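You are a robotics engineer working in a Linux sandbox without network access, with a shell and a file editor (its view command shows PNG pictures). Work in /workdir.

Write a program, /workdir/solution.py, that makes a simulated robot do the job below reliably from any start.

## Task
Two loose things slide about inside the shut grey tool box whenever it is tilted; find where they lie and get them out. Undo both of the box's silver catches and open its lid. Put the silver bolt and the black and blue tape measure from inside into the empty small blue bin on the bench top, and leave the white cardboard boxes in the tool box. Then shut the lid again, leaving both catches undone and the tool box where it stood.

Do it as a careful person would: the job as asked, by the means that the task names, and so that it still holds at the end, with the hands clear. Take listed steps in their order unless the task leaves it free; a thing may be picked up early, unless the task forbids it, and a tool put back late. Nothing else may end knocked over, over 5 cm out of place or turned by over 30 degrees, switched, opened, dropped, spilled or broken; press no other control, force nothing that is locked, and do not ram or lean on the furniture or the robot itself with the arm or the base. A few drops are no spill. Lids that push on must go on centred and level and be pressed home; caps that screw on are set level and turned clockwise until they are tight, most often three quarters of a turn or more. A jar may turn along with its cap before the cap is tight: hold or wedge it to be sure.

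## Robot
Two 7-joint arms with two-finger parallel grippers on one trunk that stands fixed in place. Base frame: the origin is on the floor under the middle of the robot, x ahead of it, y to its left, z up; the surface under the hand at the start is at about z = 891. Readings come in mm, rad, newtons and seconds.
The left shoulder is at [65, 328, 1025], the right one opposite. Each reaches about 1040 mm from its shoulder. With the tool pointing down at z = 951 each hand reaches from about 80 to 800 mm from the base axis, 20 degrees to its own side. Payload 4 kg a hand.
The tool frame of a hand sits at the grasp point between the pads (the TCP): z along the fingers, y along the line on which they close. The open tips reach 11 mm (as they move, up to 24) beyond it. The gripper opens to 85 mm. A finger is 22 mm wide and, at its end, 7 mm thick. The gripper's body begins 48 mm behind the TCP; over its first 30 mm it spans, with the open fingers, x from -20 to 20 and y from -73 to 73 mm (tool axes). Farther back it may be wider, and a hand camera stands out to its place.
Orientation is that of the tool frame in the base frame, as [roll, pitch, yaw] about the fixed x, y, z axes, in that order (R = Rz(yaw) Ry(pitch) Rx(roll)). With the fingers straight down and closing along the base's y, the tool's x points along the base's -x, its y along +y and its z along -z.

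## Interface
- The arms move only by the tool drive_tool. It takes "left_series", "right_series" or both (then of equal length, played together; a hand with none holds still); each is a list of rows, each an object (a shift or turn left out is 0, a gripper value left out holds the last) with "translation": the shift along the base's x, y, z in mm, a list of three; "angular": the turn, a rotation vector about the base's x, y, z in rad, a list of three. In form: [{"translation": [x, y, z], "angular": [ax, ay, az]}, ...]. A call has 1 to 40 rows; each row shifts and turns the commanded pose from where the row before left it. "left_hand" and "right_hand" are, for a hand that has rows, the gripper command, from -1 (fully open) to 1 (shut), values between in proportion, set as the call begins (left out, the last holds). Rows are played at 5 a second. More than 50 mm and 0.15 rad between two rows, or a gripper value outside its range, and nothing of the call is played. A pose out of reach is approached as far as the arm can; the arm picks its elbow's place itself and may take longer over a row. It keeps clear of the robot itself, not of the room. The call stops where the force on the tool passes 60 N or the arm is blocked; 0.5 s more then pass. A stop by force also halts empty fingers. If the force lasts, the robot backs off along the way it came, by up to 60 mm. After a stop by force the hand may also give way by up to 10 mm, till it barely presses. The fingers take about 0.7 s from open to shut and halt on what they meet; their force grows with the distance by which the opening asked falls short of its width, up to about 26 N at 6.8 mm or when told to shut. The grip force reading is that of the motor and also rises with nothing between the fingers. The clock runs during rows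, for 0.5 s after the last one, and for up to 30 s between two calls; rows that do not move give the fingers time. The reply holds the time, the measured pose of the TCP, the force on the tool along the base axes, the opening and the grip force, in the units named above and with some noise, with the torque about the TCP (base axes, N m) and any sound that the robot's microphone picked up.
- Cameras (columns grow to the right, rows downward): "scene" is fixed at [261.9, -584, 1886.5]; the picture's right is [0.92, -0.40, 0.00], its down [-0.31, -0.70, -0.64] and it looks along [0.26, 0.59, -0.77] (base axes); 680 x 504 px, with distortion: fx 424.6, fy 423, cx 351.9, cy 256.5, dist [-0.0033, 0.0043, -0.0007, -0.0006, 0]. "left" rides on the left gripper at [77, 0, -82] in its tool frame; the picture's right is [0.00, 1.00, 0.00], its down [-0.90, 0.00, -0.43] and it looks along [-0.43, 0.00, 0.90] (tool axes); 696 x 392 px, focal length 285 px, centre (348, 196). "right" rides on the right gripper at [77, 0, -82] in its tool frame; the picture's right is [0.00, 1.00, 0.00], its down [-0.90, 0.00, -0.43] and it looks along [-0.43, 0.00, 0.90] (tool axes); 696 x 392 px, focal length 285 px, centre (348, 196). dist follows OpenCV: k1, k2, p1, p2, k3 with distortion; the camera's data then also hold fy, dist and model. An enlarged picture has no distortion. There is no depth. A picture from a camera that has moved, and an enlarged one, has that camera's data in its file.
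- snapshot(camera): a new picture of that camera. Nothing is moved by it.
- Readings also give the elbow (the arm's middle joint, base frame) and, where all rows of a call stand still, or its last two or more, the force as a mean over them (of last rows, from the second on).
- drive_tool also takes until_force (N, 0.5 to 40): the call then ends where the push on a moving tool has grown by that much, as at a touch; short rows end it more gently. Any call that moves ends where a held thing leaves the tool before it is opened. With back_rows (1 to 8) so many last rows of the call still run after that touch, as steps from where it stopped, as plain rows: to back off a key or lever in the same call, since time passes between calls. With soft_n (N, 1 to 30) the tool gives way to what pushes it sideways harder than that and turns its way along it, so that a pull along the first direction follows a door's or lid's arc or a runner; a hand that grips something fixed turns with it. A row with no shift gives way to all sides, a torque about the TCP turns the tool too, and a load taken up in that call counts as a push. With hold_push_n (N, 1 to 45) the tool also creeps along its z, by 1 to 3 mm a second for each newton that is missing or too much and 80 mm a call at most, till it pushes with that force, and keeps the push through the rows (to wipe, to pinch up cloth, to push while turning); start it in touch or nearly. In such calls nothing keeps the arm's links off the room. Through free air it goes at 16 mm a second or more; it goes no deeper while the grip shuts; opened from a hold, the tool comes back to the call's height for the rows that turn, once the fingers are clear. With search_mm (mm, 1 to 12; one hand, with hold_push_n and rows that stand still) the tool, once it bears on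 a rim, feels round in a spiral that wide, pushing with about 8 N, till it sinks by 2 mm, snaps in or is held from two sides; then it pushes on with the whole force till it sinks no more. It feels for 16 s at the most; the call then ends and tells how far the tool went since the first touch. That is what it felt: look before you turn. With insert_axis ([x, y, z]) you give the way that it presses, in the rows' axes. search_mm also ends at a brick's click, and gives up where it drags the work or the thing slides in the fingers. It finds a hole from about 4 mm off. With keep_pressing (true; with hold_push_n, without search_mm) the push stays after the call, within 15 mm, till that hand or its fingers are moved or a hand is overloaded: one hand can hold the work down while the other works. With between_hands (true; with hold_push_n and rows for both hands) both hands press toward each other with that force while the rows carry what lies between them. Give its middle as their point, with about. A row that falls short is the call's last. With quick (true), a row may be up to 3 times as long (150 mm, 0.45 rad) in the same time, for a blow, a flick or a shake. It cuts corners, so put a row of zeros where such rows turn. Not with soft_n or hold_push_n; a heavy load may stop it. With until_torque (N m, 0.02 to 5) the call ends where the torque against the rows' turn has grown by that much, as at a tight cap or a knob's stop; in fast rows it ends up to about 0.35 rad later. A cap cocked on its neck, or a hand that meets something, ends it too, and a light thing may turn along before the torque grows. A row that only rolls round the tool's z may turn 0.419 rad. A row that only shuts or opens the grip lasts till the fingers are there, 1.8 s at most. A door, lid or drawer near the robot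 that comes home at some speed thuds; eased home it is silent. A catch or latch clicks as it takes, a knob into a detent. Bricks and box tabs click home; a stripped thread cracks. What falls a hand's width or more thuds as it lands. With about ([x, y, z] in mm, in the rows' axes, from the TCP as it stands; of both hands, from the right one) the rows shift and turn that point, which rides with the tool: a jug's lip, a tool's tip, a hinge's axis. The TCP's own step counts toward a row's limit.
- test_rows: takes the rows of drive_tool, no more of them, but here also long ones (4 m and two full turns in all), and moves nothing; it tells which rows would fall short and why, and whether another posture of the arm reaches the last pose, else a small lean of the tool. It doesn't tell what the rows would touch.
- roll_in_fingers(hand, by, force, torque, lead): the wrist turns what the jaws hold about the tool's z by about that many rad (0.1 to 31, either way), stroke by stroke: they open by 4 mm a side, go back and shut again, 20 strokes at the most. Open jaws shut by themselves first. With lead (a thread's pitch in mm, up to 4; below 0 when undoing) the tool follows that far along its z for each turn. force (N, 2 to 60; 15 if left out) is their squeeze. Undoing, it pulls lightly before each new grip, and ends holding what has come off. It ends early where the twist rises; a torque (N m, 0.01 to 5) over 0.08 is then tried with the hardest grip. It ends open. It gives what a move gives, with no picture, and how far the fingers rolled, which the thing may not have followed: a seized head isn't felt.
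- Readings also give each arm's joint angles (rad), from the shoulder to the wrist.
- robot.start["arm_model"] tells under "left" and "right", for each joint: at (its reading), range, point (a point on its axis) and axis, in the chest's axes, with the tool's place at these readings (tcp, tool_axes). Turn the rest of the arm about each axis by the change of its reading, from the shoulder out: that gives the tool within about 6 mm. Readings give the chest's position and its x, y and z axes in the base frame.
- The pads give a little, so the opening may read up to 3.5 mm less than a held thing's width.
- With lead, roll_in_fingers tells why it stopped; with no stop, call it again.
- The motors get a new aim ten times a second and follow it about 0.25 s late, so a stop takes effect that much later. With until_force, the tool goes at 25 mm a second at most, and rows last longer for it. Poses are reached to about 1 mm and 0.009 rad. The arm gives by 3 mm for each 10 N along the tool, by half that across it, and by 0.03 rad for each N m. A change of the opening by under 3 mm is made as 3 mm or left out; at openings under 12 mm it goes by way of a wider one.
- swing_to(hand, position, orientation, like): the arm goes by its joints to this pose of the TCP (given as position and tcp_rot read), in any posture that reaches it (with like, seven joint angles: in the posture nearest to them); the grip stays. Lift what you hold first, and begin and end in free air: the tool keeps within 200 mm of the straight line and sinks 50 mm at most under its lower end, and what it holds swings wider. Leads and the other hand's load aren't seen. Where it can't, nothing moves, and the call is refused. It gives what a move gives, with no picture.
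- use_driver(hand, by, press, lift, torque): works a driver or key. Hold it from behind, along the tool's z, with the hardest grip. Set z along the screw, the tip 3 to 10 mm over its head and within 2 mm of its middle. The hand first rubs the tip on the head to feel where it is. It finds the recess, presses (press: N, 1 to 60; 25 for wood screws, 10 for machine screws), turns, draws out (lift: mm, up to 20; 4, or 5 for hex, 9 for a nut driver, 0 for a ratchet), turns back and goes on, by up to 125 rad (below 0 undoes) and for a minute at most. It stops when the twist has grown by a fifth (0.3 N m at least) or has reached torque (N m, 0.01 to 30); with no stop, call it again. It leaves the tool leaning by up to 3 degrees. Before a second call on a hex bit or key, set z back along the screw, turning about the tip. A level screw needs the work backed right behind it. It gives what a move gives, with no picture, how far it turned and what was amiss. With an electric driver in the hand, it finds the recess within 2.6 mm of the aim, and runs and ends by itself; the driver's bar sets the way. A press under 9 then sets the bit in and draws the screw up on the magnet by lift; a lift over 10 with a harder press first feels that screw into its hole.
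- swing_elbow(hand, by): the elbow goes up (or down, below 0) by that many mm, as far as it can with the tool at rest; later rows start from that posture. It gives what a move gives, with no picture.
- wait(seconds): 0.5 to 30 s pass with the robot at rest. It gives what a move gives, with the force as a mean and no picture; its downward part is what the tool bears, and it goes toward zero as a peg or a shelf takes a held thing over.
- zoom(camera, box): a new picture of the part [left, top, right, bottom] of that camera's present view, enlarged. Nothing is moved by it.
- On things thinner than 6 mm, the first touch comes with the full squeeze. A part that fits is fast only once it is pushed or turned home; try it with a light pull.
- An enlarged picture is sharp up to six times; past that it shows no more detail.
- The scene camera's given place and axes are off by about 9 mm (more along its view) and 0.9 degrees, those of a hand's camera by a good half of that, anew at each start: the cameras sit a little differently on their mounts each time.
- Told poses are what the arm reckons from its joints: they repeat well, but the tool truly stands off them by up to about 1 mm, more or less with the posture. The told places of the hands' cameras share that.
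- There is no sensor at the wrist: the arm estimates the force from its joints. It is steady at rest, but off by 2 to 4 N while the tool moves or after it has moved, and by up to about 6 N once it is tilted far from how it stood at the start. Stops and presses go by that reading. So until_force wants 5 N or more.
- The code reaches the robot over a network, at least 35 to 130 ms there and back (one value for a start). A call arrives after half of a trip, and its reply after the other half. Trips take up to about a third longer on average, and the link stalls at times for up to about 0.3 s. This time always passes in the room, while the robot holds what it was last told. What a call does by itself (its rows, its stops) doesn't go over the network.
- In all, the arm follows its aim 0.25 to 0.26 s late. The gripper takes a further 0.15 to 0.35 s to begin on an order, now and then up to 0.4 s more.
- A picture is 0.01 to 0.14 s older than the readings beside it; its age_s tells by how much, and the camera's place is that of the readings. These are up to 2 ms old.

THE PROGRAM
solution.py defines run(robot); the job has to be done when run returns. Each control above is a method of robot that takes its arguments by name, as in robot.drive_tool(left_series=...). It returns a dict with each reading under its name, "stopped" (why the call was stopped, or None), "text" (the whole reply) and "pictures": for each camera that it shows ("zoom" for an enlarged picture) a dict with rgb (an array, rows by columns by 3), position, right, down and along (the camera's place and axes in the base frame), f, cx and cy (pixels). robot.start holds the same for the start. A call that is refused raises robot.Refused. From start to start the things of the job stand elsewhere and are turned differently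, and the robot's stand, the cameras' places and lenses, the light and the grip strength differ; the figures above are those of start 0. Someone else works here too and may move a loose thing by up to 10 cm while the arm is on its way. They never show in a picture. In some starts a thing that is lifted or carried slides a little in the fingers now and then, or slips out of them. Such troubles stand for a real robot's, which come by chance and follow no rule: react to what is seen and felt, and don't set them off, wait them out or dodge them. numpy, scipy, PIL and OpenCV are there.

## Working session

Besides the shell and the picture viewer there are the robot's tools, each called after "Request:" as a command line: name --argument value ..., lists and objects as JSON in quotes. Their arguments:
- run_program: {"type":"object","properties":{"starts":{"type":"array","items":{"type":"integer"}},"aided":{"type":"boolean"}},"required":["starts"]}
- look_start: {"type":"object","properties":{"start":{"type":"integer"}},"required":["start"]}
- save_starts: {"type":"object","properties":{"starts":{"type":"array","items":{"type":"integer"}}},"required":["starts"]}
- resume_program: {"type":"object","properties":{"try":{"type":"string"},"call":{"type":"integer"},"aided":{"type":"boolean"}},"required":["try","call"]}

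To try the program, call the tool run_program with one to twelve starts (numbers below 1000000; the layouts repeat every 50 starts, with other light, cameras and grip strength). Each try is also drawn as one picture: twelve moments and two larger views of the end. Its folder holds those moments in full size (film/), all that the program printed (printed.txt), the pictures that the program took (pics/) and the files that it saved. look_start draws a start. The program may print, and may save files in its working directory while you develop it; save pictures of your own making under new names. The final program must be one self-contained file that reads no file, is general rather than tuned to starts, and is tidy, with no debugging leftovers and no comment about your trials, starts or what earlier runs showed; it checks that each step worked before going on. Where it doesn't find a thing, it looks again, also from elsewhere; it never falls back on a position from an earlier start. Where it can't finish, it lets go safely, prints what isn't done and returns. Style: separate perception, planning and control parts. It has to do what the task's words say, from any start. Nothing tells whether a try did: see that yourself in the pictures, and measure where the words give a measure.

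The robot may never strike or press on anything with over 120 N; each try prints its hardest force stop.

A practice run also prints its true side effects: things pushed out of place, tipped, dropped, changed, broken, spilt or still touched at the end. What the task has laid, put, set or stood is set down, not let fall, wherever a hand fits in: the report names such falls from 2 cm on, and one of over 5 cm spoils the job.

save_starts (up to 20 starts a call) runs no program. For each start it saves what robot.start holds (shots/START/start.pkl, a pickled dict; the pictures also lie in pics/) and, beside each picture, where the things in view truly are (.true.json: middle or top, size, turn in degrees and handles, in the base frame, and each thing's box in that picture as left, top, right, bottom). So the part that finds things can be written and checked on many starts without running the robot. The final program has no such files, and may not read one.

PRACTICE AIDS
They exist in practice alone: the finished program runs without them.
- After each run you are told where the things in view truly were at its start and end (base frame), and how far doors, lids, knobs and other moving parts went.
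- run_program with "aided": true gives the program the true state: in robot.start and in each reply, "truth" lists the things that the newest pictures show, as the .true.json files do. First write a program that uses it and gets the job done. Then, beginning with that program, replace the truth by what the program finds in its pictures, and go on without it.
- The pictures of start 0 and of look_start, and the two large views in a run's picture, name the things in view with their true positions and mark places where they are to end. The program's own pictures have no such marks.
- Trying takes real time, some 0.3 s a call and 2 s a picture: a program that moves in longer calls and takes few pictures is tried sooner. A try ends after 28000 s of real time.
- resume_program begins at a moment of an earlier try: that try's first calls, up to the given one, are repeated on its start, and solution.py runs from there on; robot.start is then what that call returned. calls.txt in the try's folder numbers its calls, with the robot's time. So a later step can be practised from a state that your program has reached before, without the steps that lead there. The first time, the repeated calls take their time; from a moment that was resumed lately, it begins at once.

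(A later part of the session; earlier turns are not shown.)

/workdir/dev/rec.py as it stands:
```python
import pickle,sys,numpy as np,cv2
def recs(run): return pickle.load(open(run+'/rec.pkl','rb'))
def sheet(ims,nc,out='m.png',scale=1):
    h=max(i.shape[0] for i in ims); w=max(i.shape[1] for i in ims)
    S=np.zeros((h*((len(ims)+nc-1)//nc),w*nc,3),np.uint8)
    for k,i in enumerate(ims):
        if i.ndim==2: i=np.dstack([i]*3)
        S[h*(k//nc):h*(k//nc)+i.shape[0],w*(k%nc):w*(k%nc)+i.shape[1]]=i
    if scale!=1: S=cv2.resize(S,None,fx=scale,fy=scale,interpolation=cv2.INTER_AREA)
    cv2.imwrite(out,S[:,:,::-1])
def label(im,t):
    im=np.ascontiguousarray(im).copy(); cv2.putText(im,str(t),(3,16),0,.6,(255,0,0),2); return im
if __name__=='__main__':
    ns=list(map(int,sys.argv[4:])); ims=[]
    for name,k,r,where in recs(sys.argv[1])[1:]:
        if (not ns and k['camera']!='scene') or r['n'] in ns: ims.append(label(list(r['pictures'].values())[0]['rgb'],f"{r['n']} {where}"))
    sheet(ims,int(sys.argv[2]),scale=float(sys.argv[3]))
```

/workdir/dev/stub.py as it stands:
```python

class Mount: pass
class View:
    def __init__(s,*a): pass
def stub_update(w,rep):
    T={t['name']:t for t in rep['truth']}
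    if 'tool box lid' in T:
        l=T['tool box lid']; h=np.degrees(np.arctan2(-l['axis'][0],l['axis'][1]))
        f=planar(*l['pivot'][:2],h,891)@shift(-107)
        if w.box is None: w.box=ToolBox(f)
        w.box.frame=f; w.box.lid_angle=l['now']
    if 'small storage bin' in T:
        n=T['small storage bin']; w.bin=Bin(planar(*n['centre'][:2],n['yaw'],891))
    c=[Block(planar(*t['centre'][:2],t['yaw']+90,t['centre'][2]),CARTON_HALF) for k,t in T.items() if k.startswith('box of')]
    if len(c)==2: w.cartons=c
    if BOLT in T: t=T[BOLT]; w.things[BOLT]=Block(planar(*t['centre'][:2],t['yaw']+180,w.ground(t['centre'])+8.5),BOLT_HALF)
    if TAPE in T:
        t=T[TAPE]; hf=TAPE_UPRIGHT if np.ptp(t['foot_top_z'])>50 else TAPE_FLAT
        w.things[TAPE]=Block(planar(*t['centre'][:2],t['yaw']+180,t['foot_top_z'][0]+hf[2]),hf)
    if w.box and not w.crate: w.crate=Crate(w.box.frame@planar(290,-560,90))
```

```bash
cd /workdir && cat src/c_planning.py
```

```text
# ======================================================================================
# Planning
# ======================================================================================

class Reach:
    """What one arm reaches with its elbow up, and with which joint angles (rad)."""

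    STRETCH, FOLD = 0.975, 270.0
    WRIST_BEND = (0.12, 1.96)
    WRIST_ROLL = 2.5
    ACROSS = 1.36                            # the turn toward the other arm that spares the mast

    def __init__(self, start, hand):
        model = start["arm_model"][hand]
        points = np.array(model["point"])
        self.shoulder = np.array([*points[0, :2], points[1, 2]]) + start["chest position"]
        self.upper_arm = np.linalg.norm(points[3] - points[1])
        self.forearm = np.linalg.norm(points[5] - points[3])
        self.tool = np.linalg.norm(model["tcp"] - points[5])
        self.sense = -np.sign(model["axis"][0][2])
        self.side = np.sign(self.shoulder[1])

    def stretch(self, pose):
        """The distance from the shoulder to the wrist, as a share of the straight arm."""
        wrist = apply(pose, (0, 0, -self.tool))
        return np.linalg.norm(wrist - self.shoulder) / (self.upper_arm + self.forearm)

    def posture(self, pose):
        a, b = self.upper_arm, self.forearm
        wrist = apply(pose, (0, 0, -self.tool)) - self.shoulder
        span = np.clip(np.linalg.norm(wrist), a - b + 1, a + b - 1)
        azimuth = np.arctan2(wrist[1], wrist[0])
        shoulder = np.arccos(unit(wrist)[2]) - np.arccos((a * a + span * span - b * b) / (2 * a * span))
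        elbow = np.arccos((span * span - a * a - b * b) / (2 * a * b))
        rest = (spin(Z * azimuth) @ spin(Y * (shoulder + elbow)))[:3, :3].T @ pose[:3, :3]
        return np.array([-self.sense * azimuth, shoulder, 0.0, elbow,
                         self.sense * np.arctan2(rest[1, 2], rest[0, 2]),
                         np.arccos(np.clip(rest[2, 2], -1, 1)),
                         self.sense * np.arctan2(-rest[2, 1], rest[2, 0])])

    def strained(self, pose):
        return self.stretch(pose) > self.STRETCH or self.posture(pose)[5] > self.WRIST_BEND[1]

    def reaches(self, pose):
        if not self.FOLD / (self.upper_arm + self.forearm) < self.stretch(pose) <= self.STRETCH:
            return False
        joints = self.posture(pose)
        return (self.WRIST_BEND[0] < joints[5] <= self.WRIST_BEND[1]
                and np.abs(joints[[0, 4, 6]]).max() < self.WRIST_ROLL
                and self.side * self.sense * joints[0] < self.ACROSS)

    def eased(self, pose, pivot=None):
        """The pose, leant about the pivot toward the shoulder just as far as the arm needs."""
        if not self.strained(pose):
            return pose
        pivot = place_of(pose) if pivot is None else pivot
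        outward = unit(pivot - self.shoulder)
        axis = unit(np.cross(pose[:3, 2], outward))
        low, high = 0.0, np.degrees(np.arccos(pose[:3, 2] @ outward))
        for _ in range(9):
            middle = (low + high) / 2
            if self.strained(about(pivot, turn(axis, middle)) @ pose):
                low = middle
            else:
                high = middle
        return about(pivot, turn(axis, high)) @ pose

    def heading_to(self, point):
        return np.degrees(np.arctan2(*(point - self.shoulder)[1::-1]))

    def span_to(self, point):
        return np.linalg.norm((point - self.shoulder)[:2])

    def perch(self, heading):
        """A pose high above the bench and close to the shoulder, from which the camera looks down."""
        return shift(*self.shoulder) @ turn(Z, heading) @ shift(320, 0, 330) @ pointing(0, 31)

    def lookout(self, heading):
        """A pose above the perch, from which the camera sees the far part of the bench."""
        return shift(*self.shoulder) @ turn(Z, heading) @ shift(400, 0, 500) @ pointing(0, 58)

    def parking(self):
        """The perch that leaves most room to the other arm."""
        return self.perch(65 * self.side)

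    def viewpoint(self, target, distance, heading, pitch):
        """A pose in which the camera sees the target, above the finger tips in its picture."""
        sight = apply(turn(Y, -14), (0, 0, distance))
        pose = shift(*target) @ pointing(heading, pitch) @ shift(*-(CAMERA_PLACE + sight))
        return self.eased(pose, target)


def clearances(spheres, poses, obstacles):
    """The least distance between each obstacle and the spheres, carried through the poses."""
    centres, radii = spheres
    points = np.stack([apply(pose, centres) for pose in poses])
    return np.array([(block.distance(points) - radii).min() for block in obstacles])


def keeps_clear(spheres, path, obstacles, margin):
    """Whether the path keeps the margin from each obstacle, or as much of it as its ends do."""
    wanted = np.minimum(margin, clearances(spheres, [path[0], path[-1]], obstacles) - 3.0)
    return np.all(clearances(spheres, path, obstacles) > wanted)


def lowest(spheres, pose):
    centres, radii = spheres
    return (apply(pose, centres)[:, 2] - radii).min()


def laden(gap, grasp):
    """The spheres of a hand, together with those of what it holds in the grasp, if there is one."""
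    centres, radii = hand_spheres(gap)
    if grasp is None:
        return centres, radii
    grid = np.array(list(itertools.product((-1, -0.5, 0, 0.5, 1), (-1, 0, 1), (-1, 0))))
    load = apply(grasp.load.pose, grid * (grasp.load.half - 6))
    return np.concatenate([centres, load]), np.r_[radii, np.full(len(load), 6.0)]


def crossing(reach, start, end, bend):
    """The way between two high poses, bent to its left by so much. The camera of the hand passes
    by the far side, since the wrist cannot turn it through the near side."""
    middle = subdivide([start, end], np.inf, apart(start, end)[1] / 1.9 + 1e-3)[0]
    middle[:3, 3] = (place_of(start) + place_of(end)) / 2
    rolls = [(heading_of(pose) - reach.heading_to(place_of(pose)) + 180) % 360 - 180
             for pose in (start, middle, end)]
    if abs(rolls[1] - (rolls[0] + rolls[2]) / 2) > 90:
        heading = reach.heading_to(place_of(middle)) + (rolls[0] + rolls[2]) / 2
        middle = shift(*place_of(middle)) @ pointing(heading, 15)
    poses = [start] + subdivide([start, middle, end], 30, 6)
    left = unit(np.cross(Z, place_of(end) - place_of(start) + 1e-6))
    return [reach.eased(shift(*left * bend * np.sin(phase)) @ pose)
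            for pose, phase in zip(poses, np.linspace(0, np.pi, len(poses)))]


def plan_route(reach, start, goal, spheres, obstacles):
    """A clear path within reach: straight up, across and straight down. Or None."""
    travel = BENCH_TOP + Bin.HEIGHT + 22
    for lift, bend in itertools.product((0, 60, 130, 210), (0, 45, -45, 110, -110, 220, -220)):
        ends = [shift(z=max(0.0, travel + lift - lowest(spheres, pose))) @ pose
                for pose in (start, goal)]
        up = [reach.eased(pose) for pose in subdivide([start, ends[0]], 30, 6)[:-1]]
        across = crossing(reach, *ends, bend)
        down = [reach.eased(pose) for pose in subdivide([ends[1], goal], 30, 6)[:-1]]
        path = up + across + down + [goal]
        if (all(map(reach.reaches, path[1:])) and keeps_clear(spheres, across, obstacles, 18.0)
                and keeps_clear(spheres, [start] + path, obstacles, 7.0)):
            return path
    return None


def plan_view(reach, target, distance, heading, pitch, obstacles):
    """A free pose within reach that looks at the target much as asked. Or None."""
    spheres = hand_spheres(FULL_GAP)
    roll = (heading - reach.heading_to(target) + 180) % 360 - 180
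    for unroll, farther, tilt in itertools.product((0, 0.3, 0.6, 1), (0, 50, 110), (0, -12, 12, -24)):
        pose = reach.viewpoint(target, distance + farther, heading - unroll * roll, pitch + tilt)
        if (reach.reaches(pose) and abs(reach.posture(pose)[6]) < 2.1
                and clearances(spheres, [pose], obstacles).min() > 20):
            return pose
    return None


def pinch_pose(box, point, width, pitch, outward=0.0):
    """The pose in which the ends of the pads hold a part on the front of the box by its sides."""
    tool = pointing(heading_of(box.frame), pitch)
    return shift(*point) @ tool @ shift(-outward, 0, 6.0 - tip_length(width))


def plan_catch(reach, box, side, start):
    """The arc of a hand that pinches a catch above its keeper and folds it down. Or None."""
    angles = np.linspace(start, box.CATCH_OPEN, 17)
    for pitch in (24, 16, 32, 8):
        arc = [pinch_pose(box, apply(box.catch_frame(side, angle), box.CATCH_GRIP),
                          box.CATCH_WIDTH, pitch + angle / 12, outward=5.0) for angle in angles]
        if reaches_arc(reach, arc):
            return arc
    return None


def plan_lid(reach, box, end):
    """The arc of a hand that pinches the tab of the lid, which turns between the pads. Or None."""
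    angles = np.linspace(box.lid_angle, end, int(abs(end - box.lid_angle) / 3) + 2)
    for low, high in itertools.product((38, 30, 46), (38, 46, 54, 62)):
        arc = [pinch_pose(box, apply(box.lid_frame(angle), box.TAB_GRIP), box.TAB_WIDTH,
                          np.interp(angle, (0, box.LID_OPEN), (low, high))) for angle in angles]
        if reaches_arc(reach, arc):
            return arc
    return None


def backed_off(pose, by=45.0):
    return pose @ shift(z=-by)


def reaches_arc(reach, arc):
    return all(map(reach.reaches, [backed_off(arc[0])] + arc + [backed_off(arc[-1])]))


@dataclass
class Hold:
    """Where the pads take a thing: turned from its axis, and off its middle along that axis."""
    askew: float
    offset: float
    width: float                             # between the pads, once they have shut
    tips: tuple                              # least and greatest height of the tips over the ground
    cost: float


@dataclass
class Grasp:
    """A way to take a thing: the pose, the one to come from, and the gap to come in with."""
    name: str
    pose: np.ndarray
    above: np.ndarray
    opening: float
    width: float
    load: Block                              # the thing in the tool frame, once it is held
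    cost: float


def holds_for(name, thing):
    """Ways to hold the thing, best first. The bolt is light, and turns into line when the pads
    shut on it askew."""
    length, width, height = 2 * thing.half
    if name == TAPE:
        tips = max(3.0, height / 2 - 16), height / 2 - 4
        return [Hold(0, 0, width, tips, 0), Hold(90, 0, length, tips, 25)]
    holds = [Hold(askew, offset, BOLT_SHANK, (1.5, 4.6), abs(askew) / 2 + abs(offset) / 2)
             for askew in range(-60, 61, 20) for offset in (0, -9, 9)]
    return sorted(holds, key=lambda hold: hold.cost) + [Hold(90, 0, length, (1.5, 4.6), 35)]


def grasps_for(reach, name, thing, hold, obstacles):
    """The grasps with that hold which the arm reaches and which leave room for the hand."""
    ground = place_of(thing.pose)[2] - thing.half[2]
    spot = shift(*apply(thing.pose, (hold.offset, 0, 0))[:2], ground + hold.tips[0] + 5)
    swing = hold.askew if hold.askew < 90 else 0
    lined_up = about(place_of(spot), turn(Z, swing)) @ thing.pose
    shut, tip = hand_spheres(hold.width), tip_length(hold.width)
    for spare, flip in itertools.product((32, 16), (0, 180)):
        opening = min(FULL_GAP, hold.width + spare + 0.6 * abs(swing))
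        wide = hand_spheres(opening)
        for pitch, lean in itertools.product(range(-40, 51, 10), range(-20, 21, 10)):
            tool = pointing(heading_of(thing.pose) + hold.askew + flip, pitch, lean)
            pose = spot @ tool @ shift(np.clip(0.3 * pitch, -6, 6), 0, -tip)
            sink = min(lowest(shut, pose), lowest(wide, pose)) - ground - hold.tips[0]
            pose = pose @ shift(z=sink / -pose[2, 2])
            corners = apply(pose, [(x, 0, tip) for x in (-PAD_HALF_WIDTH, PAD_HALF_WIDTH)])
            if corners[:, 2].min() > ground + hold.tips[1] or not reach.reaches(pose):
                continue
            above = reach.eased(backed_off(pose, 75))
            room = clearances(wide, [pose, backed_off(pose, 35), above], obstacles).min()
            if room > 2:
                cost = (hold.cost + abs(pitch) / 5 + abs(lean) + (32 - spare) / 2
                        + 2 * max(0, 10 - room) + 2 * abs(reach.posture(pose)[6]))
                load = Block(inverse(pose) @ lined_up, thing.half)
                yield Grasp(name, pose, above, opening, hold.width, load, cost)


def plan_grasps(reach, name, thing, obstacles):
    """The best grasps of the thing with that arm."""
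    grasps = []
    for hold in holds_for(name, thing):
        if sum(grasp.cost < hold.cost + 15 for grasp in grasps) < 4:
            grasps += grasps_for(reach, name, thing, hold, obstacles)
    return sorted(grasps, key=lambda grasp: grasp.cost)[:8]


def release_gap(grasp):
    return min(FULL_GAP, grasp.width + 16)


def way_down(reach, pose):
    """From above the rim of the bin to just past the pose, so that what is held is sure to bear."""
    return [reach.eased(shift(z=lift) @ pose) for lift in (168, 135, 105, 75, 45, 15, -3)]


def plan_set_down(reach, grasp, spots, obstacles):
    """The best pose in which to set the held thing down on one of the spots, or None; and its cost."""
    spheres = laden(release_gap(grasp), grasp)
    best, best_cost = None, np.inf
    for tip, (spot, spot_cost) in itertools.product((0, -8, 8, -16, 16, -24, 24), spots):
        rest = spot @ inverse(grasp.load.pose)
        pose = about(place_of(spot), turn(rest[:3, 1], tip)) @ rest
        pose = shift(z=place_of(spot)[2] - lowest(spheres, pose)) @ pose
        cost = spot_cost + abs(tip) + 100 * max(0, reach.stretch(pose) - 0.92)
        if cost >= best_cost or not reach.reaches(pose):
            continue
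        room = clearances(spheres, [pose], obstacles).min()
        cost += 2 * max(0, 16 - room) + 2 * reach.posture(pose)[6] ** 2
        if room > 7 and cost < best_cost:
            way = way_down(reach, pose)
            if all(map(reach.reaches, way)) and clearances(spheres, way, obstacles).min() > 7:
                best, best_cost = pose, cost
    return best, best_cost


def spots_in(small_bin):
    """Places on the floor of the bin, with costs that keep the middle free for as long as possible."""
    return [(small_bin.frame @ planar(0, y, heading + askew, small_bin.FLOOR),
             abs(abs(y) - 45) / 10 + abs(askew) / 10)
            for y in (-45, 45, -60, 60, -30, 30, -15, 15, 0, -75, 75)
            for heading in (90, -90) for askew in (0, -20, 20, 90)]


def spots_between(world):
    """The roomiest places on the bench between the tool box and the bin, with costs. There a
    thing can change hands."""
    corners = np.concatenate([block.corners() for block in world.box.walls() + world.bin.blocks()])
    between = cv2.convexHull(np.float32(corners[:, :2]))
    grid = apply(world.box.frame, list(itertools.product(range(-400, 0, 20), range(-500, 500, 20), [40])))
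    points = np.array([point for point in grid if world.ground(point) == BENCH_TOP])
    room = np.min([block.distance(points) for block in world.fixtures()]
                  + [[15 + cv2.pointPolygonTest(between, point[:2], True) for point in points]], axis=0)
    return [(planar(*points[i, :2], heading_of(world.box.frame) + heading, BENCH_TOP), 30 - room[i] / 4)
            for i in np.argsort(-room)[:10] for heading in range(0, 360, 45)]


def places_to_search(world, last):
    """Where to look for a thing: at its last place, then all over the work place, near ones first."""
    places = [apply(world.box.frame, (x, y, 0)) for x, y in (
        (0, -110), (0, 110), (-210, -190), (-210, 0), (-210, 190), (-60, -290), (110, -290), (0, 290))]
    places += [apply(world.bin.frame, (x, y, 0)) for x, y in (
        (0, -50), (0, 50), (0, -240), (0, 240), (-170, 0), (170, 0))]
    return [last] + sorted(places, key=lambda place: np.linalg.norm(place - last))


@dataclass
class Transfer:
    reach: Reach
    grasp: Grasp
    goal: np.ndarray
    to_bin: bool


def plan_transfer(reaches, world, name):
    """Which of the arms (rather the first) takes the thing, and how: straight to the bin if it
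    can, else to the bench, from where either of them takes it on. Or None."""
    obstacles = world.obstacles(but=name)
    grasps = [(grasp.cost + 8 * rank, grasp, reach) for rank, reach in enumerate(reaches)
              for grasp in plan_grasps(reach, name, world.things[name], obstacles)]
    grasps.sort(key=lambda option: option[0])
    best, best_cost = None, np.inf
    for to_bin, spots, detour in ((True, spots_in(world.bin), 0), (False, spots_between(world), 45)):
        for grasp_cost, grasp, reach in grasps:
            if grasp_cost + detour >= best_cost:
                break
            goal, goal_cost = plan_set_down(reach, grasp, spots, obstacles)
            cost = grasp_cost + goal_cost + detour
            if (cost < best_cost and apart(goal, grasp.pose)[0] > 30
                    and plan_route(reach, grasp.above, goal, laden(grasp.width, grasp), obstacles)):
                best, best_cost = Transfer(reach, grasp, goal, to_bin), cost
    return best
```

```bash
cd /workdir && sed -n 1,330p src/d_control.py
```

```text
# ======================================================================================
# Control: the arms
# ======================================================================================

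class Trouble(Exception):
    """A step did not work."""


def needed(plan, reason):
    if plan is None:
        raise Trouble(reason)
    return plan


class Arm:
    """One arm with its gripper and camera. It keeps the commanded pose, from which rows count."""

    def __init__(self, robot, hand):
        self.robot, self.hand = robot, hand
        self._read(robot.start)
        self.aim = self.pose
        self.reach = Reach(robot.start, hand)
        self.camera = Camera(robot.start["pictures"][hand], self.pose)
        self.grasp = None

    def _read(self, reply):
        self.pose = shift(*reply[f"{self.hand}_position"])
        self.pose[:3, :3] = Rotation.from_euler("xyz", reply[f"{self.hand}_tcp_rot"]).as_matrix()
        self.gap = reply[f"{self.hand}_finger_gap"]

    def _rows(self, path):
        steps = map(step_between, [self.aim] + path, path)
        return [{"translation": move.tolist(), "angular": rotation.tolist()}
                for move, rotation in steps]

    def _drive(self, path, **options):
        reply = self.robot.drive_tool(**{f"{self.hand}_series": self._rows(path) + [{}]}, **options)
        self._read(reply)
        goal = path[-1] if path else self.aim
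        distance, angle = apart(self.pose, goal)
        arrived = not reply["stopped"] and distance < 7 and angle < 3
        self.aim = goal if arrived else self.pose
        return arrived

    def follow(self, path, step=32.0, **options):
        """Moves through the poses; tells whether the tool got to the last one."""
        path = subdivide([self.aim] + path, step, 7.0)
        for first in range(0, len(path), 39):
            arrived = self._drive(path[first:first + 39], **options)
            if self.grasp and not self.holds(self.grasp):
                raise Trouble(f"the {self.grasp.name} slipped out of the fingers")
            if not arrived:
                return False
        return True

    def can_follow(self, path):
        rows = self._rows(path[::-(len(path) // 40 + 1)][::-1])
        reply = self.robot.test_rows(**{f"{self.hand}_series": rows})
        return f"{self.hand} hand would fall short" not in reply

    def swing(self, pose):
        """Goes to the pose by the joints, into the posture with the elbow up; tells if it could."""
        angles = Rotation.from_matrix(pose[:3, :3]).as_euler("xyz")
        try:
            self._read(self.robot.swing_to(hand=self.hand, position=place_of(pose).tolist(),
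                                           orientation=angles.tolist(),
                                           like=self.reach.posture(pose).tolist()))
        except self.robot.Refused:
            return False
        self.aim = self.pose
        return apart(self.pose, pose)[0] < 10

    def set_gap(self, gap):
        self._drive([], **{f"{self.hand}_hand": float(np.clip(1 - 2 * gap / FULL_GAP, -1, 1))})

    def holds(self, grasp):
        return 0.6 * grasp.width < self.gap < grasp.width + 12

    def picture(self):
        return self.robot.snapshot(camera=self.hand)["pictures"][self.hand]

    def look(self):
        load = [self.grasp.load.corners()] if self.grasp else []
        return View(self.picture(), self.camera, hand_hulls(self.gap) + load)


# ======================================================================================
# Control: the job
# ======================================================================================

@dataclass
class Step:
    """A step of the job: how to see whether it is done, how to do it, and how often to try."""
    name: str
    is_done: Callable
    act: Callable
    tries: int = 4


class Job:
    TOUCH = 8.0                              # newtons at which a guarded move ends

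    def __init__(self, robot):
        self.robot = robot
        self.arms = [Arm(robot, hand) for hand in ("left", "right")]
        self.main = self.active = self.arms[0]
        self.world = World()
        self.box_at_first = None
        self.leads = {side: itertools.cycle((0, 4, -4, 15, 28)) for side in ToolBox.CATCH_SIDES}

    def steps(self):
        catches = [Step(f"undo the {side} catch", partial(self.is_undone, side),
                        partial(self.undo_catch, side), tries=6) for side in ToolBox.CATCH_SIDES]
        things = [Step(f"put the {name} into the bin", partial(self.is_in_bin, name),
                       partial(self.move, name), tries=14) for name in (BOLT, TAPE)]
        return [Step("find the tool box and the bin", lambda: self.box_at_first, self.survey, tries=2),
                *catches,
                Step("open the lid", self.is_open, partial(self.swing_lid, ToolBox.LID_OPEN)),
                *things,
                Step("shut the lid", self.is_shut, partial(self.swing_lid, 0.0)),
                *[replace(step, name=f"see that the {side} catch is still undone")
                  for side, step in zip(ToolBox.CATCH_SIDES, catches)]]

    def carry_out(self, step):
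        """Acts until a fresh look shows that the step is done."""
        reason = "it did not take effect"
        for tries_left in range(step.tries, -1, -1):
            try:
                if step.is_done():
                    return
                if tries_left:
                    step.act()
            except (Trouble, self.robot.Refused) as trouble:
                reason = str(trouble)
                print(f"While trying to {step.name}: {reason}.")
                self.let_go()
        raise Trouble(reason)

    # Getting about

    def travel(self, arm, goal, then=()):
        """Takes the hand to the goal, in a posture from which it can go on as given."""
        if np.all(np.less(apart(arm.aim, goal), (6, 2))):
            return
        obstacles = self.world.obstacles(but=arm.grasp and arm.grasp.name)
        path = needed(plan_route(arm.reach, arm.aim, goal, laden(arm.gap, arm.grasp), obstacles),
                      f"there is no clear way for the {arm.hand} hand")
        if not arm.can_follow(path + list(then)):
            top = int(np.argmax([round(pose[2, 3] / 20) for pose in path]))
            if arm.follow(path[:top + 1]):
                path = path[top:]
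                arm.swing(arm.aim)
        if not arm.follow(path):
            raise Trouble(f"the {arm.hand} hand did not get to where it was sent")

    def activate(self, arm):
        """Parks the other arm, so that this one has the bench to itself."""
        for other in self.arms:
            if other is not arm:
                self.travel(other, other.reach.parking())
        self.active = arm

    def withdraw(self):
        self.let_go()
        self.travel(self.active, self.active.reach.perch(0))

    # Looking

    def watcher(self, place):
        """The arm to look at a place with: the one at work, unless the place is far from it."""
        return min(self.arms, key=lambda arm: max(800, arm.reach.span_to(place)) - (arm is self.active))

    def look_at(self, arm, target, distance, heading, pitch):
        self.activate(arm)
        pose = plan_view(arm.reach, target, distance, heading, pitch, self.world.obstacles())
        self.travel(arm, needed(pose, f"the {arm.hand} hand has no room to look from"))
        return arm.look()

    def survey(self):
        """Finds the tool box and the bins from high up, and how the cameras sit on the hands."""
        world = self.world
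        pictures = {arm: [arm.picture()] for arm in self.arms}
        for arm in self.arms:
            arm.follow([shift(z=max(0.0, BENCH_TOP + 380 - arm.aim[2, 3])) @ arm.aim])
        for heading in (0, 40, -30):
            for arm in self.arms[::1 if heading >= 0 else -1]:
                for pose in (arm.reach.lookout(heading), arm.reach.perch(heading)):
                    arm.swing(pose)
                    pictures[arm].append(arm.picture())
            if not all([calibrate(arm.camera, pictures[arm], arm.gap) for arm in self.arms]):
                continue
            views = [View(picture, arm.camera, hand_hulls(arm.gap))
                     for arm in self.arms for picture in pictures[arm][1:]]
            world.box, world.bin, world.crate = (survey_for(kind, views) for kind in (ToolBox, Bin, Crate))
            if world.box and world.bin and world.crate:
                break
        needed(world.box and world.bin, "the pictures do not show both of them")
        self.main = min(self.arms, key=lambda arm: arm.reach.span_to(place_of(world.box.frame)))
        views.append(self.inspect_box())
        for arm in self.arms:
            own = [view for view in views if view.camera is arm.camera]
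            fit(world.box if arm is self.main else world.bin, own, NARROW, tuned=arm.camera)
        self.box_at_first = world.box

    def inspect_box(self):
        """Finds the tool box and its lid anew, from the front; returns the view that showed it."""
        box = self.world.box
        target, pitch = ((-90, 0, 130), 38) if box.lid_angle < 60 else ((25, 0, 110), 26)
        for distance, askew in ((310, 0), (440, 0), (400, -30), (400, 30)):
            view = self.look_at(self.main, apply(box.frame, target), distance,
                                heading_of(box.frame) + askew, pitch)
            found = track(box, view, lid_play=1.0, roaming=True) or track_lid(box, view)
            if found and apart(found.frame, box.frame)[0] < 30:
                self.world.move_vessel("box", found)
                return view
            box = found or box
        raise Trouble("the pictures do not show the tool box")

    def inspect_bin(self, arm):
        """Finds the small bin anew, from above."""
        frame = self.world.bin.frame
        heading = heading_of(frame) + np.copysign(90, frame[:3, 1] @ arm.aim[:3, 0])
        target = apply(frame, (0, 0, Bin.HEIGHT)) + apply(turn(Z, heading), (45, 0, 0))
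        for distance, pitch in ((310, 22), (450, 22), (420, 40)):
            view = self.look_at(arm, target, distance, heading, pitch)
            found = track(self.world.bin, view, roaming=True)
            if found:
                return self.world.move_vessel("bin", found)
        raise Trouble("the pictures do not show the bin")

    def take_stock(self):
        """Looks at what lies in the open tool box."""
        world, view = self.world, self.inspect_box()
        world.cartons = find_cartons(view, world.box)
        world.things = {name: thing for name, thing in world.things.items()
                        if not world.box.holds(place_of(thing.pose))}
        for name in (TAPE, BOLT):
            if name not in world.things:
                self.notice(name, view, world.box.floor())

    def notice(self, name, view, area):
        thing = find_thing(view, self.world, name, area)
        if thing:
            self.world.things[name] = thing
        return thing

    def look_for(self, name, arm, place, heading):
        view = self.look_at(arm, place, 280, heading, 14)
        return self.notice(name, view, self.world.area_around(place, 115))

    def find(self, name):
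        """Looks for a thing where it was last, then wherever else it can have got to."""
        world = self.world
        last = place_of(world.things[name].pose if name in world.things else world.box.frame)
        if world.box.holds(last):
            self.take_stock()
            if name in world.things:
                return world.things[name]
        for place in places_to_search(world, last):
            arm = self.watcher(place)
            with suppress(Trouble):
                if self.look_for(name, arm, place, heading_of(arm.aim)):
                    return world.things[name]
        raise Trouble(f"the pictures do not show the {name}")

    def is_undone(self, side):
        view = self.inspect_box()
        self.world.catches[side] = catch_angle(self.world.box, side, view)
        return self.world.catches[side] >= 40

    def is_open(self):
        self.inspect_box()
        return self.world.box.lid_angle > 92

    def is_shut(self):
        self.inspect_box()
        return self.world.box.lid_angle < 1.0

    def is_in_bin(self, name):
        return self.world.bin.holds(place_of(self.find(name).pose))

    # Working the catches and the lid

    def swing_part(self, plan, width, locate, eased=0):
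        """Pinches a part of the box by its sides, leads it along its arc, and lets it go. So many
        poses at both ends of the arc are taken slowly, and end at a resistance."""
        arm, opening = self.main, min(FULL_GAP, width + 22)
        arc = needed(plan(self.world.box), "it is out of reach")
        arm.set_gap(opening)
        self.travel(arm, backed_off(arc[0]), arc)
        self.world.box = needed(locate(self.world.box, arm.look()), "the tool box is not where it was")
        arc = needed(plan(self.world.box), "it is out of reach")
        if apart(backed_off(arc[0]), arm.aim)[0] > 25:
            raise Trouble("the tool box is not where it was")
        try:
            if not arm.follow([backed_off(arc[0]), arc[0]], until_force=self.TOUCH + 2):
                raise Trouble("the fingers met something on their way in")
            arm.set_gap(width - 4.5)
            if abs(arm.gap - width) > 2.4:
                raise Trouble(f"the fingers shut to {arm.gap:.0f} mm instead of {width:.0f}")
            if not (arm.follow(arc[1:1 + eased], until_force=20)
                    and arm.follow(arc[1 + eased:len(arc) - eased])):
                raise Trouble("the hand did not get to the end of the arc")
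            arm.follow(arc[len(arc) - eased:], step=2.0, until_force=12)
        finally:
            arm.set_gap(opening)
            arm.follow([backed_off(arm.aim)])

    def undo_catch(self, side):
        """After a pinch that failed, the fingers try farther along the arc, or less far."""
        start = self.world.catches[side] + next(self.leads[side])
        self.swing_part(lambda box: plan_catch(self.main.reach, box, side, start),
                        ToolBox.CATCH_WIDTH, track)

    def swing_lid(self, end):
        world, arm = self.world, self.main
        try:
            self.swing_part(lambda box: plan_lid(arm.reach, box, end), ToolBox.TAB_WIDTH,
                            track if world.box.lid_angle < ToolBox.AJAR else track_lid, eased=2)
            world.box = replace(world.box, lid_angle=end)
        finally:
            if arm.pose[2, 3] > BENCH_TOP + ToolBox.TOP + 45:
                world.box = track_lid(world.box, arm.look()) or world.box

    # Moving the loose things

    def move(self, name):
        """Takes a thing to the bin, or to the bench if only the other hand reaches the bin."""
```

```bash
cd /workdir && sed -n 331,800p src/d_control.py; cat dev/shim.py dev/build.sh
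```

```text
        world = self.world
        arms = sorted(self.arms, key=lambda arm: arm is not self.active)
        transfer = plan_transfer([arm.reach for arm in arms], world, name)
        if transfer is None and name == BOLT and not self.is_in_bin(TAPE):
            return self.move(TAPE)
        needed(transfer, f"no hand can get at the {name}")
        arm = next(arm for arm in arms if arm.reach is transfer.reach)
        place, heading = place_of(world.things[name].pose), heading_of(transfer.grasp.pose)
        needed(self.look_for(name, arm, place, heading), f"the {name} is not where it was")
        transfer = needed(plan_transfer([arm.reach], world, name), f"the {name} is out of reach")
        self.pick_up(arm, transfer.grasp)
        self.set_down(arm, transfer.to_bin)
        if transfer.to_bin:
            self.inspect_bin(self.watcher(place_of(arm.pose)))

    def pick_up(self, arm, grasp):
        name, before = grasp.name, self.world.things[grasp.name]
        arm.set_gap(grasp.opening)
        self.travel(arm, grasp.above, [grasp.pose])
        now = find_thing(arm.look(), self.world, name, self.world.area_around(place_of(before.pose), 60))
        if now and np.any(np.abs(place_of(inverse(before.pose) @ now.pose))[:2] > (22, 7)):
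            raise Trouble(f"the {name} is not where it was")
        arm.follow([grasp.pose], until_force=self.TOUCH)
        if apart(arm.pose, grasp.pose)[0] > 5:
            arm.follow([grasp.above])
            raise Trouble(f"the hand met something on its way to the {name}")
        arm.set_gap(0)
        if not arm.holds(grasp):
            arm.set_gap(grasp.opening)
            arm.follow([grasp.above])
            raise Trouble(f"the fingers did not get hold of the {name}")
        arm.grasp = grasp
        arm.follow([grasp.above])

    def hover(self, arm, to_bin):
        """Carries the held thing over a free spot in the bin, or else on the bench; returns the
        way down to it."""
        world, name = self.world, arm.grasp.name
        for spots in [spots_in(world.bin)] * to_bin + [spots_between(world)]:
            goal, _ = plan_set_down(arm.reach, arm.grasp, spots, world.obstacles(but=name))
            if goal is not None:
                way = way_down(arm.reach, goal)
                self.travel(arm, way[0], way[1:])
                return way
        raise Trouble(f"there is no room to set the {name} down")

    def set_down(self, arm, to_bin):
        """Lowers the held thing onto the floor of the bin, or else onto the bench, and frees it."""
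        for attempt in range(3):
            way = self.hover(arm, to_bin)
            if to_bin:
                found = attempt == 0 and track(self.world.bin, arm.look(), least=0.75)
                if found:
                    self.world.move_vessel("bin", found)
                else:
                    self.inspect_bin(arm)
                way = self.hover(arm, to_bin)
            arm.follow(way[1:], until_force=self.TOUCH)
            if apart(arm.pose, way[-1])[0] < 15 + 8 * attempt:
                return self.release(arm)
            arm.follow([way[0]])
        raise Trouble(f"the {arm.grasp.name} met something on its way down")

    def release(self, arm):
        """Opens the fingers; the thing is taken to lie under them until it has been seen again."""
        grasp, arm.grasp = arm.grasp, None
        arm.set_gap(release_gap(grasp))
        held = arm.pose @ grasp.load.pose
        height = self.world.ground(place_of(held)) + grasp.load.half[2]
        lying = planar(*place_of(held)[:2], heading_of(held), height)
        self.world.things[grasp.name] = Block(lying, grasp.load.half)

    def let_go(self):
        """Frees the working hand of what it may hold, without letting it fall."""
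        arm = self.active
        with suppress(Trouble):
            if arm.grasp and arm.holds(arm.grasp):
                self.set_down(arm, to_bin=False)
        with suppress(Trouble):
            if arm.grasp and arm.holds(arm.grasp):
                arm.follow([shift(z=BENCH_TOP - arm.aim[2, 3]) @ arm.aim], until_force=self.TOUCH)
        if arm.grasp:
            self.release(arm)


def run(robot):
    job = Job(robot)
    steps = job.steps()
    try:
        while steps:
            job.carry_out(steps[0])
            steps.pop(0)
        distance, angle = apart(job.box_at_first.frame, job.world.box.frame)
        print(f"All steps are done. The tool box stands {distance:.0f} mm and {angle:.0f} degrees "
              "from where it stood.")
    except (Trouble, robot.Refused) as trouble:
        print(f"Stopped: {trouble}. Not done: {'; '.join(step.name for step in steps)}.")
    try:
        job.withdraw()
    except (Trouble, robot.Refused) as trouble:
        print(f"Not done: draw the hand back ({trouble}).")


# ---------------- development shim: logs calls and keeps pictures ----------------
import pickle as _pk, sys as _sys, time as _time
_LOG = [None]
def note(*a):
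    if _LOG[0] is None: _LOG[0] = open('log.txt', 'w')
    print(*a, file=_LOG[0], flush=True)
class _Spy:
    def __init__(s, r):
        s.r = r; s.start = r.start; s.Refused = r.Refused; s.last = dict(r.start); s.n = 0; s.rec = []
        s.rec.append(('start', {}, r.start, ''))
    def __getattr__(s, name):
        def call(**k):
            f = _sys._getframe(1); st = []
            while f and f.f_code.co_name != 'run':
                if not f.f_code.co_name.startswith(('_', '<')): st.append(f.f_code.co_name)
                f = f.f_back
            where = '/'.join(st[::-1]); s.n += 1
            try: rep = getattr(s.r, name)(**k)
            except s.r.Refused as e:
                note(s.n, where, name, 'REFUSED', e); raise
            s.last.update({a: b for a, b in rep.items() if a not in ('pictures', 'truth')})
            h = k.get('hand') or ('left' if 'left_series' in k else 'right' if 'right_series' in k else None)
            if name in ('snapshot', 'zoom'):
                s.rec.append((name, k, {**s.last, **rep, 'n': s.n}, where))
                note(s.n, where, k, [(t['name'][:9], t['centre'], t.get('yaw'), t.get('tilt')) for t in rep.get('truth', []) if t['name'] in ('bolt', 'tape measure', 'small storage bin')] or '')
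            elif name == 'test_rows':
                if 'every row' not in rep['text']: note(s.n, where, rep['text'][:250])
            elif h:
                extra = [l for l in rep['text'].split('\n') if not l.startswith(('left_', 'right_', 'chest', 'clock')) and 'joints allow' not in l]
                note(s.n, where, h[0], 't', rep['clock'], rep[h + '_position'], 'F', rep[h + '_ft_force'], 'gap', rep[h + '_finger_gap'], rep[h + '_finger_force'], 'q', [round(q, 1) for q in rep[h + '_joint angles']], extra or '')
            return rep
        return call
_run = run
def run(robot):
    spy = _Spy(robot)
    try: _run(spy)
    finally: _pk.dump(spy.rec, open('rec.pkl', 'wb'))
#!/bin/bash
# build.sh [final]
cd /workdir
if [ "$1" = final ]; then cat src/a_geometry.py src/b_perception.py src/c_planning.py src/d_control.py | grep -v '^ *note(' > solution.py
else cat src/a_geometry.py src/b_perception.py src/c_planning.py src/d_control.py $1 dev/shim.py > solution.py; fi
python3 -m py_compile solution.py && wc -l solution.py; rm -rf __pycache__
```

```bash
cd /workdir && sed -n 72,195p src/b_perception.py; cat dev/pl.py dev/track.py dev/lg.sh; ls dev runs 2>/dev/null | head -100; ls
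```

```text
    def __init__(self, frame, depth, width, border, step):
        x, y = np.mgrid[-depth - border:depth + border:step, -width - border:width + border:step]
        self.frame, self.step = frame, step
        self.points = apply(frame, np.dstack([x, y, 0 * x]))
        self.allowed = within(x, y, depth, width)

    def layer(self, views, height, feature, blocks=()):
        """A feature of what lies that high over each cell: its mean in the views that show it."""
        points, total, count = self.points + height * Z, 0, 0
        for view in views:
            pixels = view.project(points)
            free = sample(view.free, pixels)
            for block in blocks:
                free[block.hides(place_of(view.pose()), points, margin=3.0)] = 0
            seen = cv2.erode(free, np.ones((5, 5))) > 0.99
            total, count = total + feature(sample(view.rgb, pixels)) * seen, count + seen
        return total / np.maximum(count, 1)

    def search(self, pattern, radius, headings):
        """The pose and the score of the best match. For the coordinates of a window that is
        turned to a heading, the pattern gives pairs of a layer and the weights to lay on it."""
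        cells = int(radius / self.step)
        u, v = np.mgrid[-cells:cells + 1, -cells:cells + 1] * self.step
        best, best_score = None, -np.inf
        for heading in headings:
            window = (u + 1j * v) * np.exp(-1j * np.radians(heading))
            scores = sum(cv2.filter2D(np.float32(layer), -1, np.float32(weights),
                                      borderType=cv2.BORDER_CONSTANT)
                         for layer, weights in pattern(window.real, window.imag, heading))
            _, score, _, (j, i) = cv2.minMaxLoc(np.where(self.allowed, scores, -9))
            if score > best_score:
                x, y, z = self.points[i, j]
                best, best_score = planar(x, y, heading_of(self.frame) + heading, z), score
        return best, best_score


def within(x, y, depth, width):
    return (np.abs(x) <= depth) & (np.abs(y) <= width)


def mean_of(mask):
    return mask / mask.sum()


def ramp(values, low, high):
    return np.clip((values - low) / (high - low), 0, 1)


def blue(rgb):
    return ramp((rgb[..., 2] - rgb[..., 0]) / (rgb[..., 2] + 25), 0.15, 0.3)


def darkness(rgb):
    """How much darker each cell is than those around it."""
    tone = tone_of(rgb.max(axis=2))
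    return ramp(cv2.morphologyEx(tone, cv2.MORPH_BLACKHAT, np.ones((17, 17))), 0.15, 0.5)


def fine_detail(rgb):
    """How much lighter or darker than its surroundings each cell is, for narrow things only."""
    tone = np.uint8(np.clip(100 * tone_of(rgb[..., 0]), 0, 255))
    return np.tanh((np.float32(tone) - cv2.medianBlur(tone, 21)) / 20)


def slopes_of(rgb):
    """The slope of each colour's tone, as complex numbers."""
    along_x, along_y = np.gradient(tone_of(rgb), axis=(0, 1))
    return along_x + 1j * along_y


def lines(rgb):
    """Edges as complex numbers: twice the angle of the normal, and a strength of up to one."""
    squares = slopes_of(rgb) ** 2
    return squares.mean(axis=2) / (np.abs(squares).mean(axis=2) + 0.04 ** 2)


def facing(layer, heading):
    """Of a layer of lines: plus where their normal has that heading, minus where it is across."""
    return (layer * np.exp(-2j * np.radians(heading))).real


def dark_spots(rgb):
    """A layer whose sum over a shape tells how much of its outline is sharp and darker inside."""
    slope = slopes_of(rgb)[..., 1:].mean(axis=2)
    slope *= np.abs(slope) / (np.abs(slope) ** 2 + 0.04 ** 2)
    return np.gradient(slope.real, axis=0) + np.gradient(slope.imag, axis=1)


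def rim_weights(x, y, depth, width):
    """Weights for lines that face along x, which give one on the rim of a rectangle."""
    sides = ramp(np.abs(np.abs(x) - depth), 7, 0) * (np.abs(y) < width - 10)
    ends = ramp(np.abs(np.abs(y) - width), 7, 0) * (np.abs(x) < depth - 10)
    return (mean_of(sides) - mean_of(ends)) / 2


def search_box(views, plane, lid_angle):
    """Where the views look most like the tool box: its outline and, if it is shut, its plain
    grey top with the black handle. Its front is the side toward the robot."""
    is_shut = lid_angle < ToolBox.AJAR
    edges, blues = (plane.layer(views, ToolBox.TOP if is_shut else ToolBox.RIM, feature)
                    for feature in (lines, blue))
    dark = plane.layer(views, np.mean(ToolBox.HANDLE[2]), darkness)

    def pattern(x, y, heading):
        top = within(x, y, ToolBox.DEPTH - 15, ToolBox.WIDTH - 15) & ~within(x, y, 45, 105)
        return [(facing(edges, heading), rim_weights(x, y, ToolBox.DEPTH, ToolBox.WIDTH)),
                (dark * is_shut, 0.5 * mean_of(within(x, y, 10, 70))),
                (blues + np.abs(edges) * is_shut, -mean_of(top))]

    frame, _ = plane.search(pattern, 240, range(0, 180, 3))
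    return ToolBox(frame @ turn(Z, 180 * (frame[:2, 0] @ frame[:2, 3] < 0)), lid_angle)


def search_bin(views, plane, kind):
    """Where the views look most like the open top of a blue bin of that kind."""
    edges, blues = (plane.layer(views, kind.HEIGHT, feature) for feature in (lines, blue))
    borders = plane.layer(views, kind.HEIGHT, lambda rgb: lines(60 * blue(rgb)[..., None]))
    depth, width, lip = kind.DEPTH, kind.WIDTH, kind.LIP

    def pattern(x, y, heading):
        top = within(x, y, depth, width)
        return [(facing(edges + borders, heading), 0.5 * rim_weights(x, y, depth, width)),
                (facing(edges, heading), 0.5 * rim_weights(x, y, depth - lip, width - lip)),
import sys,pickle,glob,time; sys.path.insert(0,'dev')
from rec import *
import os
for f in ['a_geometry']+[os.path.basename(x)[:-3] for x in sorted(glob.glob('src/b*.py'))]+['c_planning']: exec(compile(open(f'src/{f}.py').read(),f'src/{f}.py','exec'))
_s=open('dev/stub.py').read(); exec(_s[_s.index('def stub_update'):])
np.set_printoptions(precision=2,suppress=True,linewidth=200)
def toolpose(r,h):
    p=shift(*r[h+'_position']); p[:3,:3]=Rotation.from_euler('xyz',r[h+'_tcp_rot']).as_matrix(); return p
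note=lambda *a:None
def views_of(run,ncal=3):
    import copy
    R=recs(run); st=R[0][2]; cams={}; out=[]; w=World()
    for c in('left','right'):
        cams[c]=Camera(st['pictures'][c],toolpose(st,c)); rs=[r for n,k,r,_ in R[1:] if k['camera']==c and r[c+'_finger_gap']>84][:ncal] or [st]
        if not calibrate(cams[c],[r['pictures'][c] for r in rs],rs[-1][c+'_finger_gap']): print('cal?',run,c)
    for name,k,r,where in R:
        if 'truth' in r: stub_update(w,r)
        if name=='start' or k['camera']=='scene': continue
        c=k['camera']
        v=View(r['pictures'][c],cams[c],hand_hulls(r[c+'_finger_gap'])); v.n=r['n']; v.cam=c; v.where=where; v.w=copy.deepcopy(w); v.r=r; out.append(v)
    return out,cams
def draw(v,edges,im=None,col=(255,0,0),k=1):
    im=cv2.resize(v.rgb,None,fx=k,fy=k).clip(0,255).astype(np.uint8) if im is None else im
    for a,b in (v.project(edges)+.5)*k-.5: cv2.line(im,tuple((a*16).astype(int)),tuple(((a+b)*8).astype(int)),col,1,cv2.LINE_AA,4)
    return im
def err(a,b):
    d=inverse(b)@a; return np.array([d[0,3],d[1,3],(heading_of(d)+90)%180-90])
RUNS=sorted(glob.glob('runs/011*'))+['runs/010_start0','runs/010_start20']
import sys,pickle,numpy as np
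for run in sys.argv[1:]:
    print('==',run); last={}
    for name,k,r,where in pickle.load(open(run+'/rec.pkl','rb')):
        for t in r.get('truth',[]):
            n=t['name']
            if n in('bolt','tape measure','small storage bin') or n.startswith('box of'):
                c=np.array(t['centre'])
                if n not in last or np.abs(last[n]-c).max()>4:
                    if not n.startswith('box of') or n in last: print('  ',r.get('n'),n[:5],c.round().astype(int).tolist(),round(t.get('yaw',0)),end=';')
                    last[n]=c
    print()
#!/bin/bash
# lg.sh run from to [width]
awk -v a=$2 -v b=$3 '$1+0>0{n=$1+0} n>=a && n<=b' $1/log.txt | sed "s/\([0-9]\)\.[0-9]\([],]\)/\1\2/g; s/ q \[[^]]*\]//; s/{'camera': //; s/; the commanded pose.*//; s/[']//g; s/carry_out.//; s/(small sto[^)]*),\?//; s/look_at.//; s/look.picture/PIC/;s/travel.follow/TRAVEL/" | cut -c1-${4:-170}
dev:
build.sh
cam.py
e1.py
e2.py
e3.py
e4.py
e5.py
e6.py
ed.py
joint.py
kin.py
lg.sh
lib0.py
mont.py
mounts.pkl
pl.py
rec.py
rect.py
shim.py
siftcal.py
stub.py
t_cal.py
t_drop.py
t_plan.py
t_survey.py
tplan.py
track.py
tthings.py
x_survey.py

runs:
004_start0
005_start0
006_start0
007_start2
007_start20
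007_start27
007_start5
008_start1
009_start0
010_start0
010_start20
010_start27
011_start1
011_start16
011_start2
011_start27
011_start29
011_start36
011_start37
011_start5
011_start6
011_start8
012_start20
012_start27
012_start3
013_start1
013_start13
013_start20
013_start22
013_start27
013_start3
013_start43
013_start48
013_start6
013_start70
013_start77
013_start9
014_start1
014_start2
014_start20
014_start3
014_start6
014_start70
015_start120
015_start51
015_start56
015_start66
015_start79
015_start87
015_start89
015_start98
016_start112
016_start119
016_start142
016_start161
016_start20
016_start79
016_start87
016_start89
dev
m.png
m0.png
m1.png
old
pics
runs
shots
solution.py
src
start0
summ.py
```

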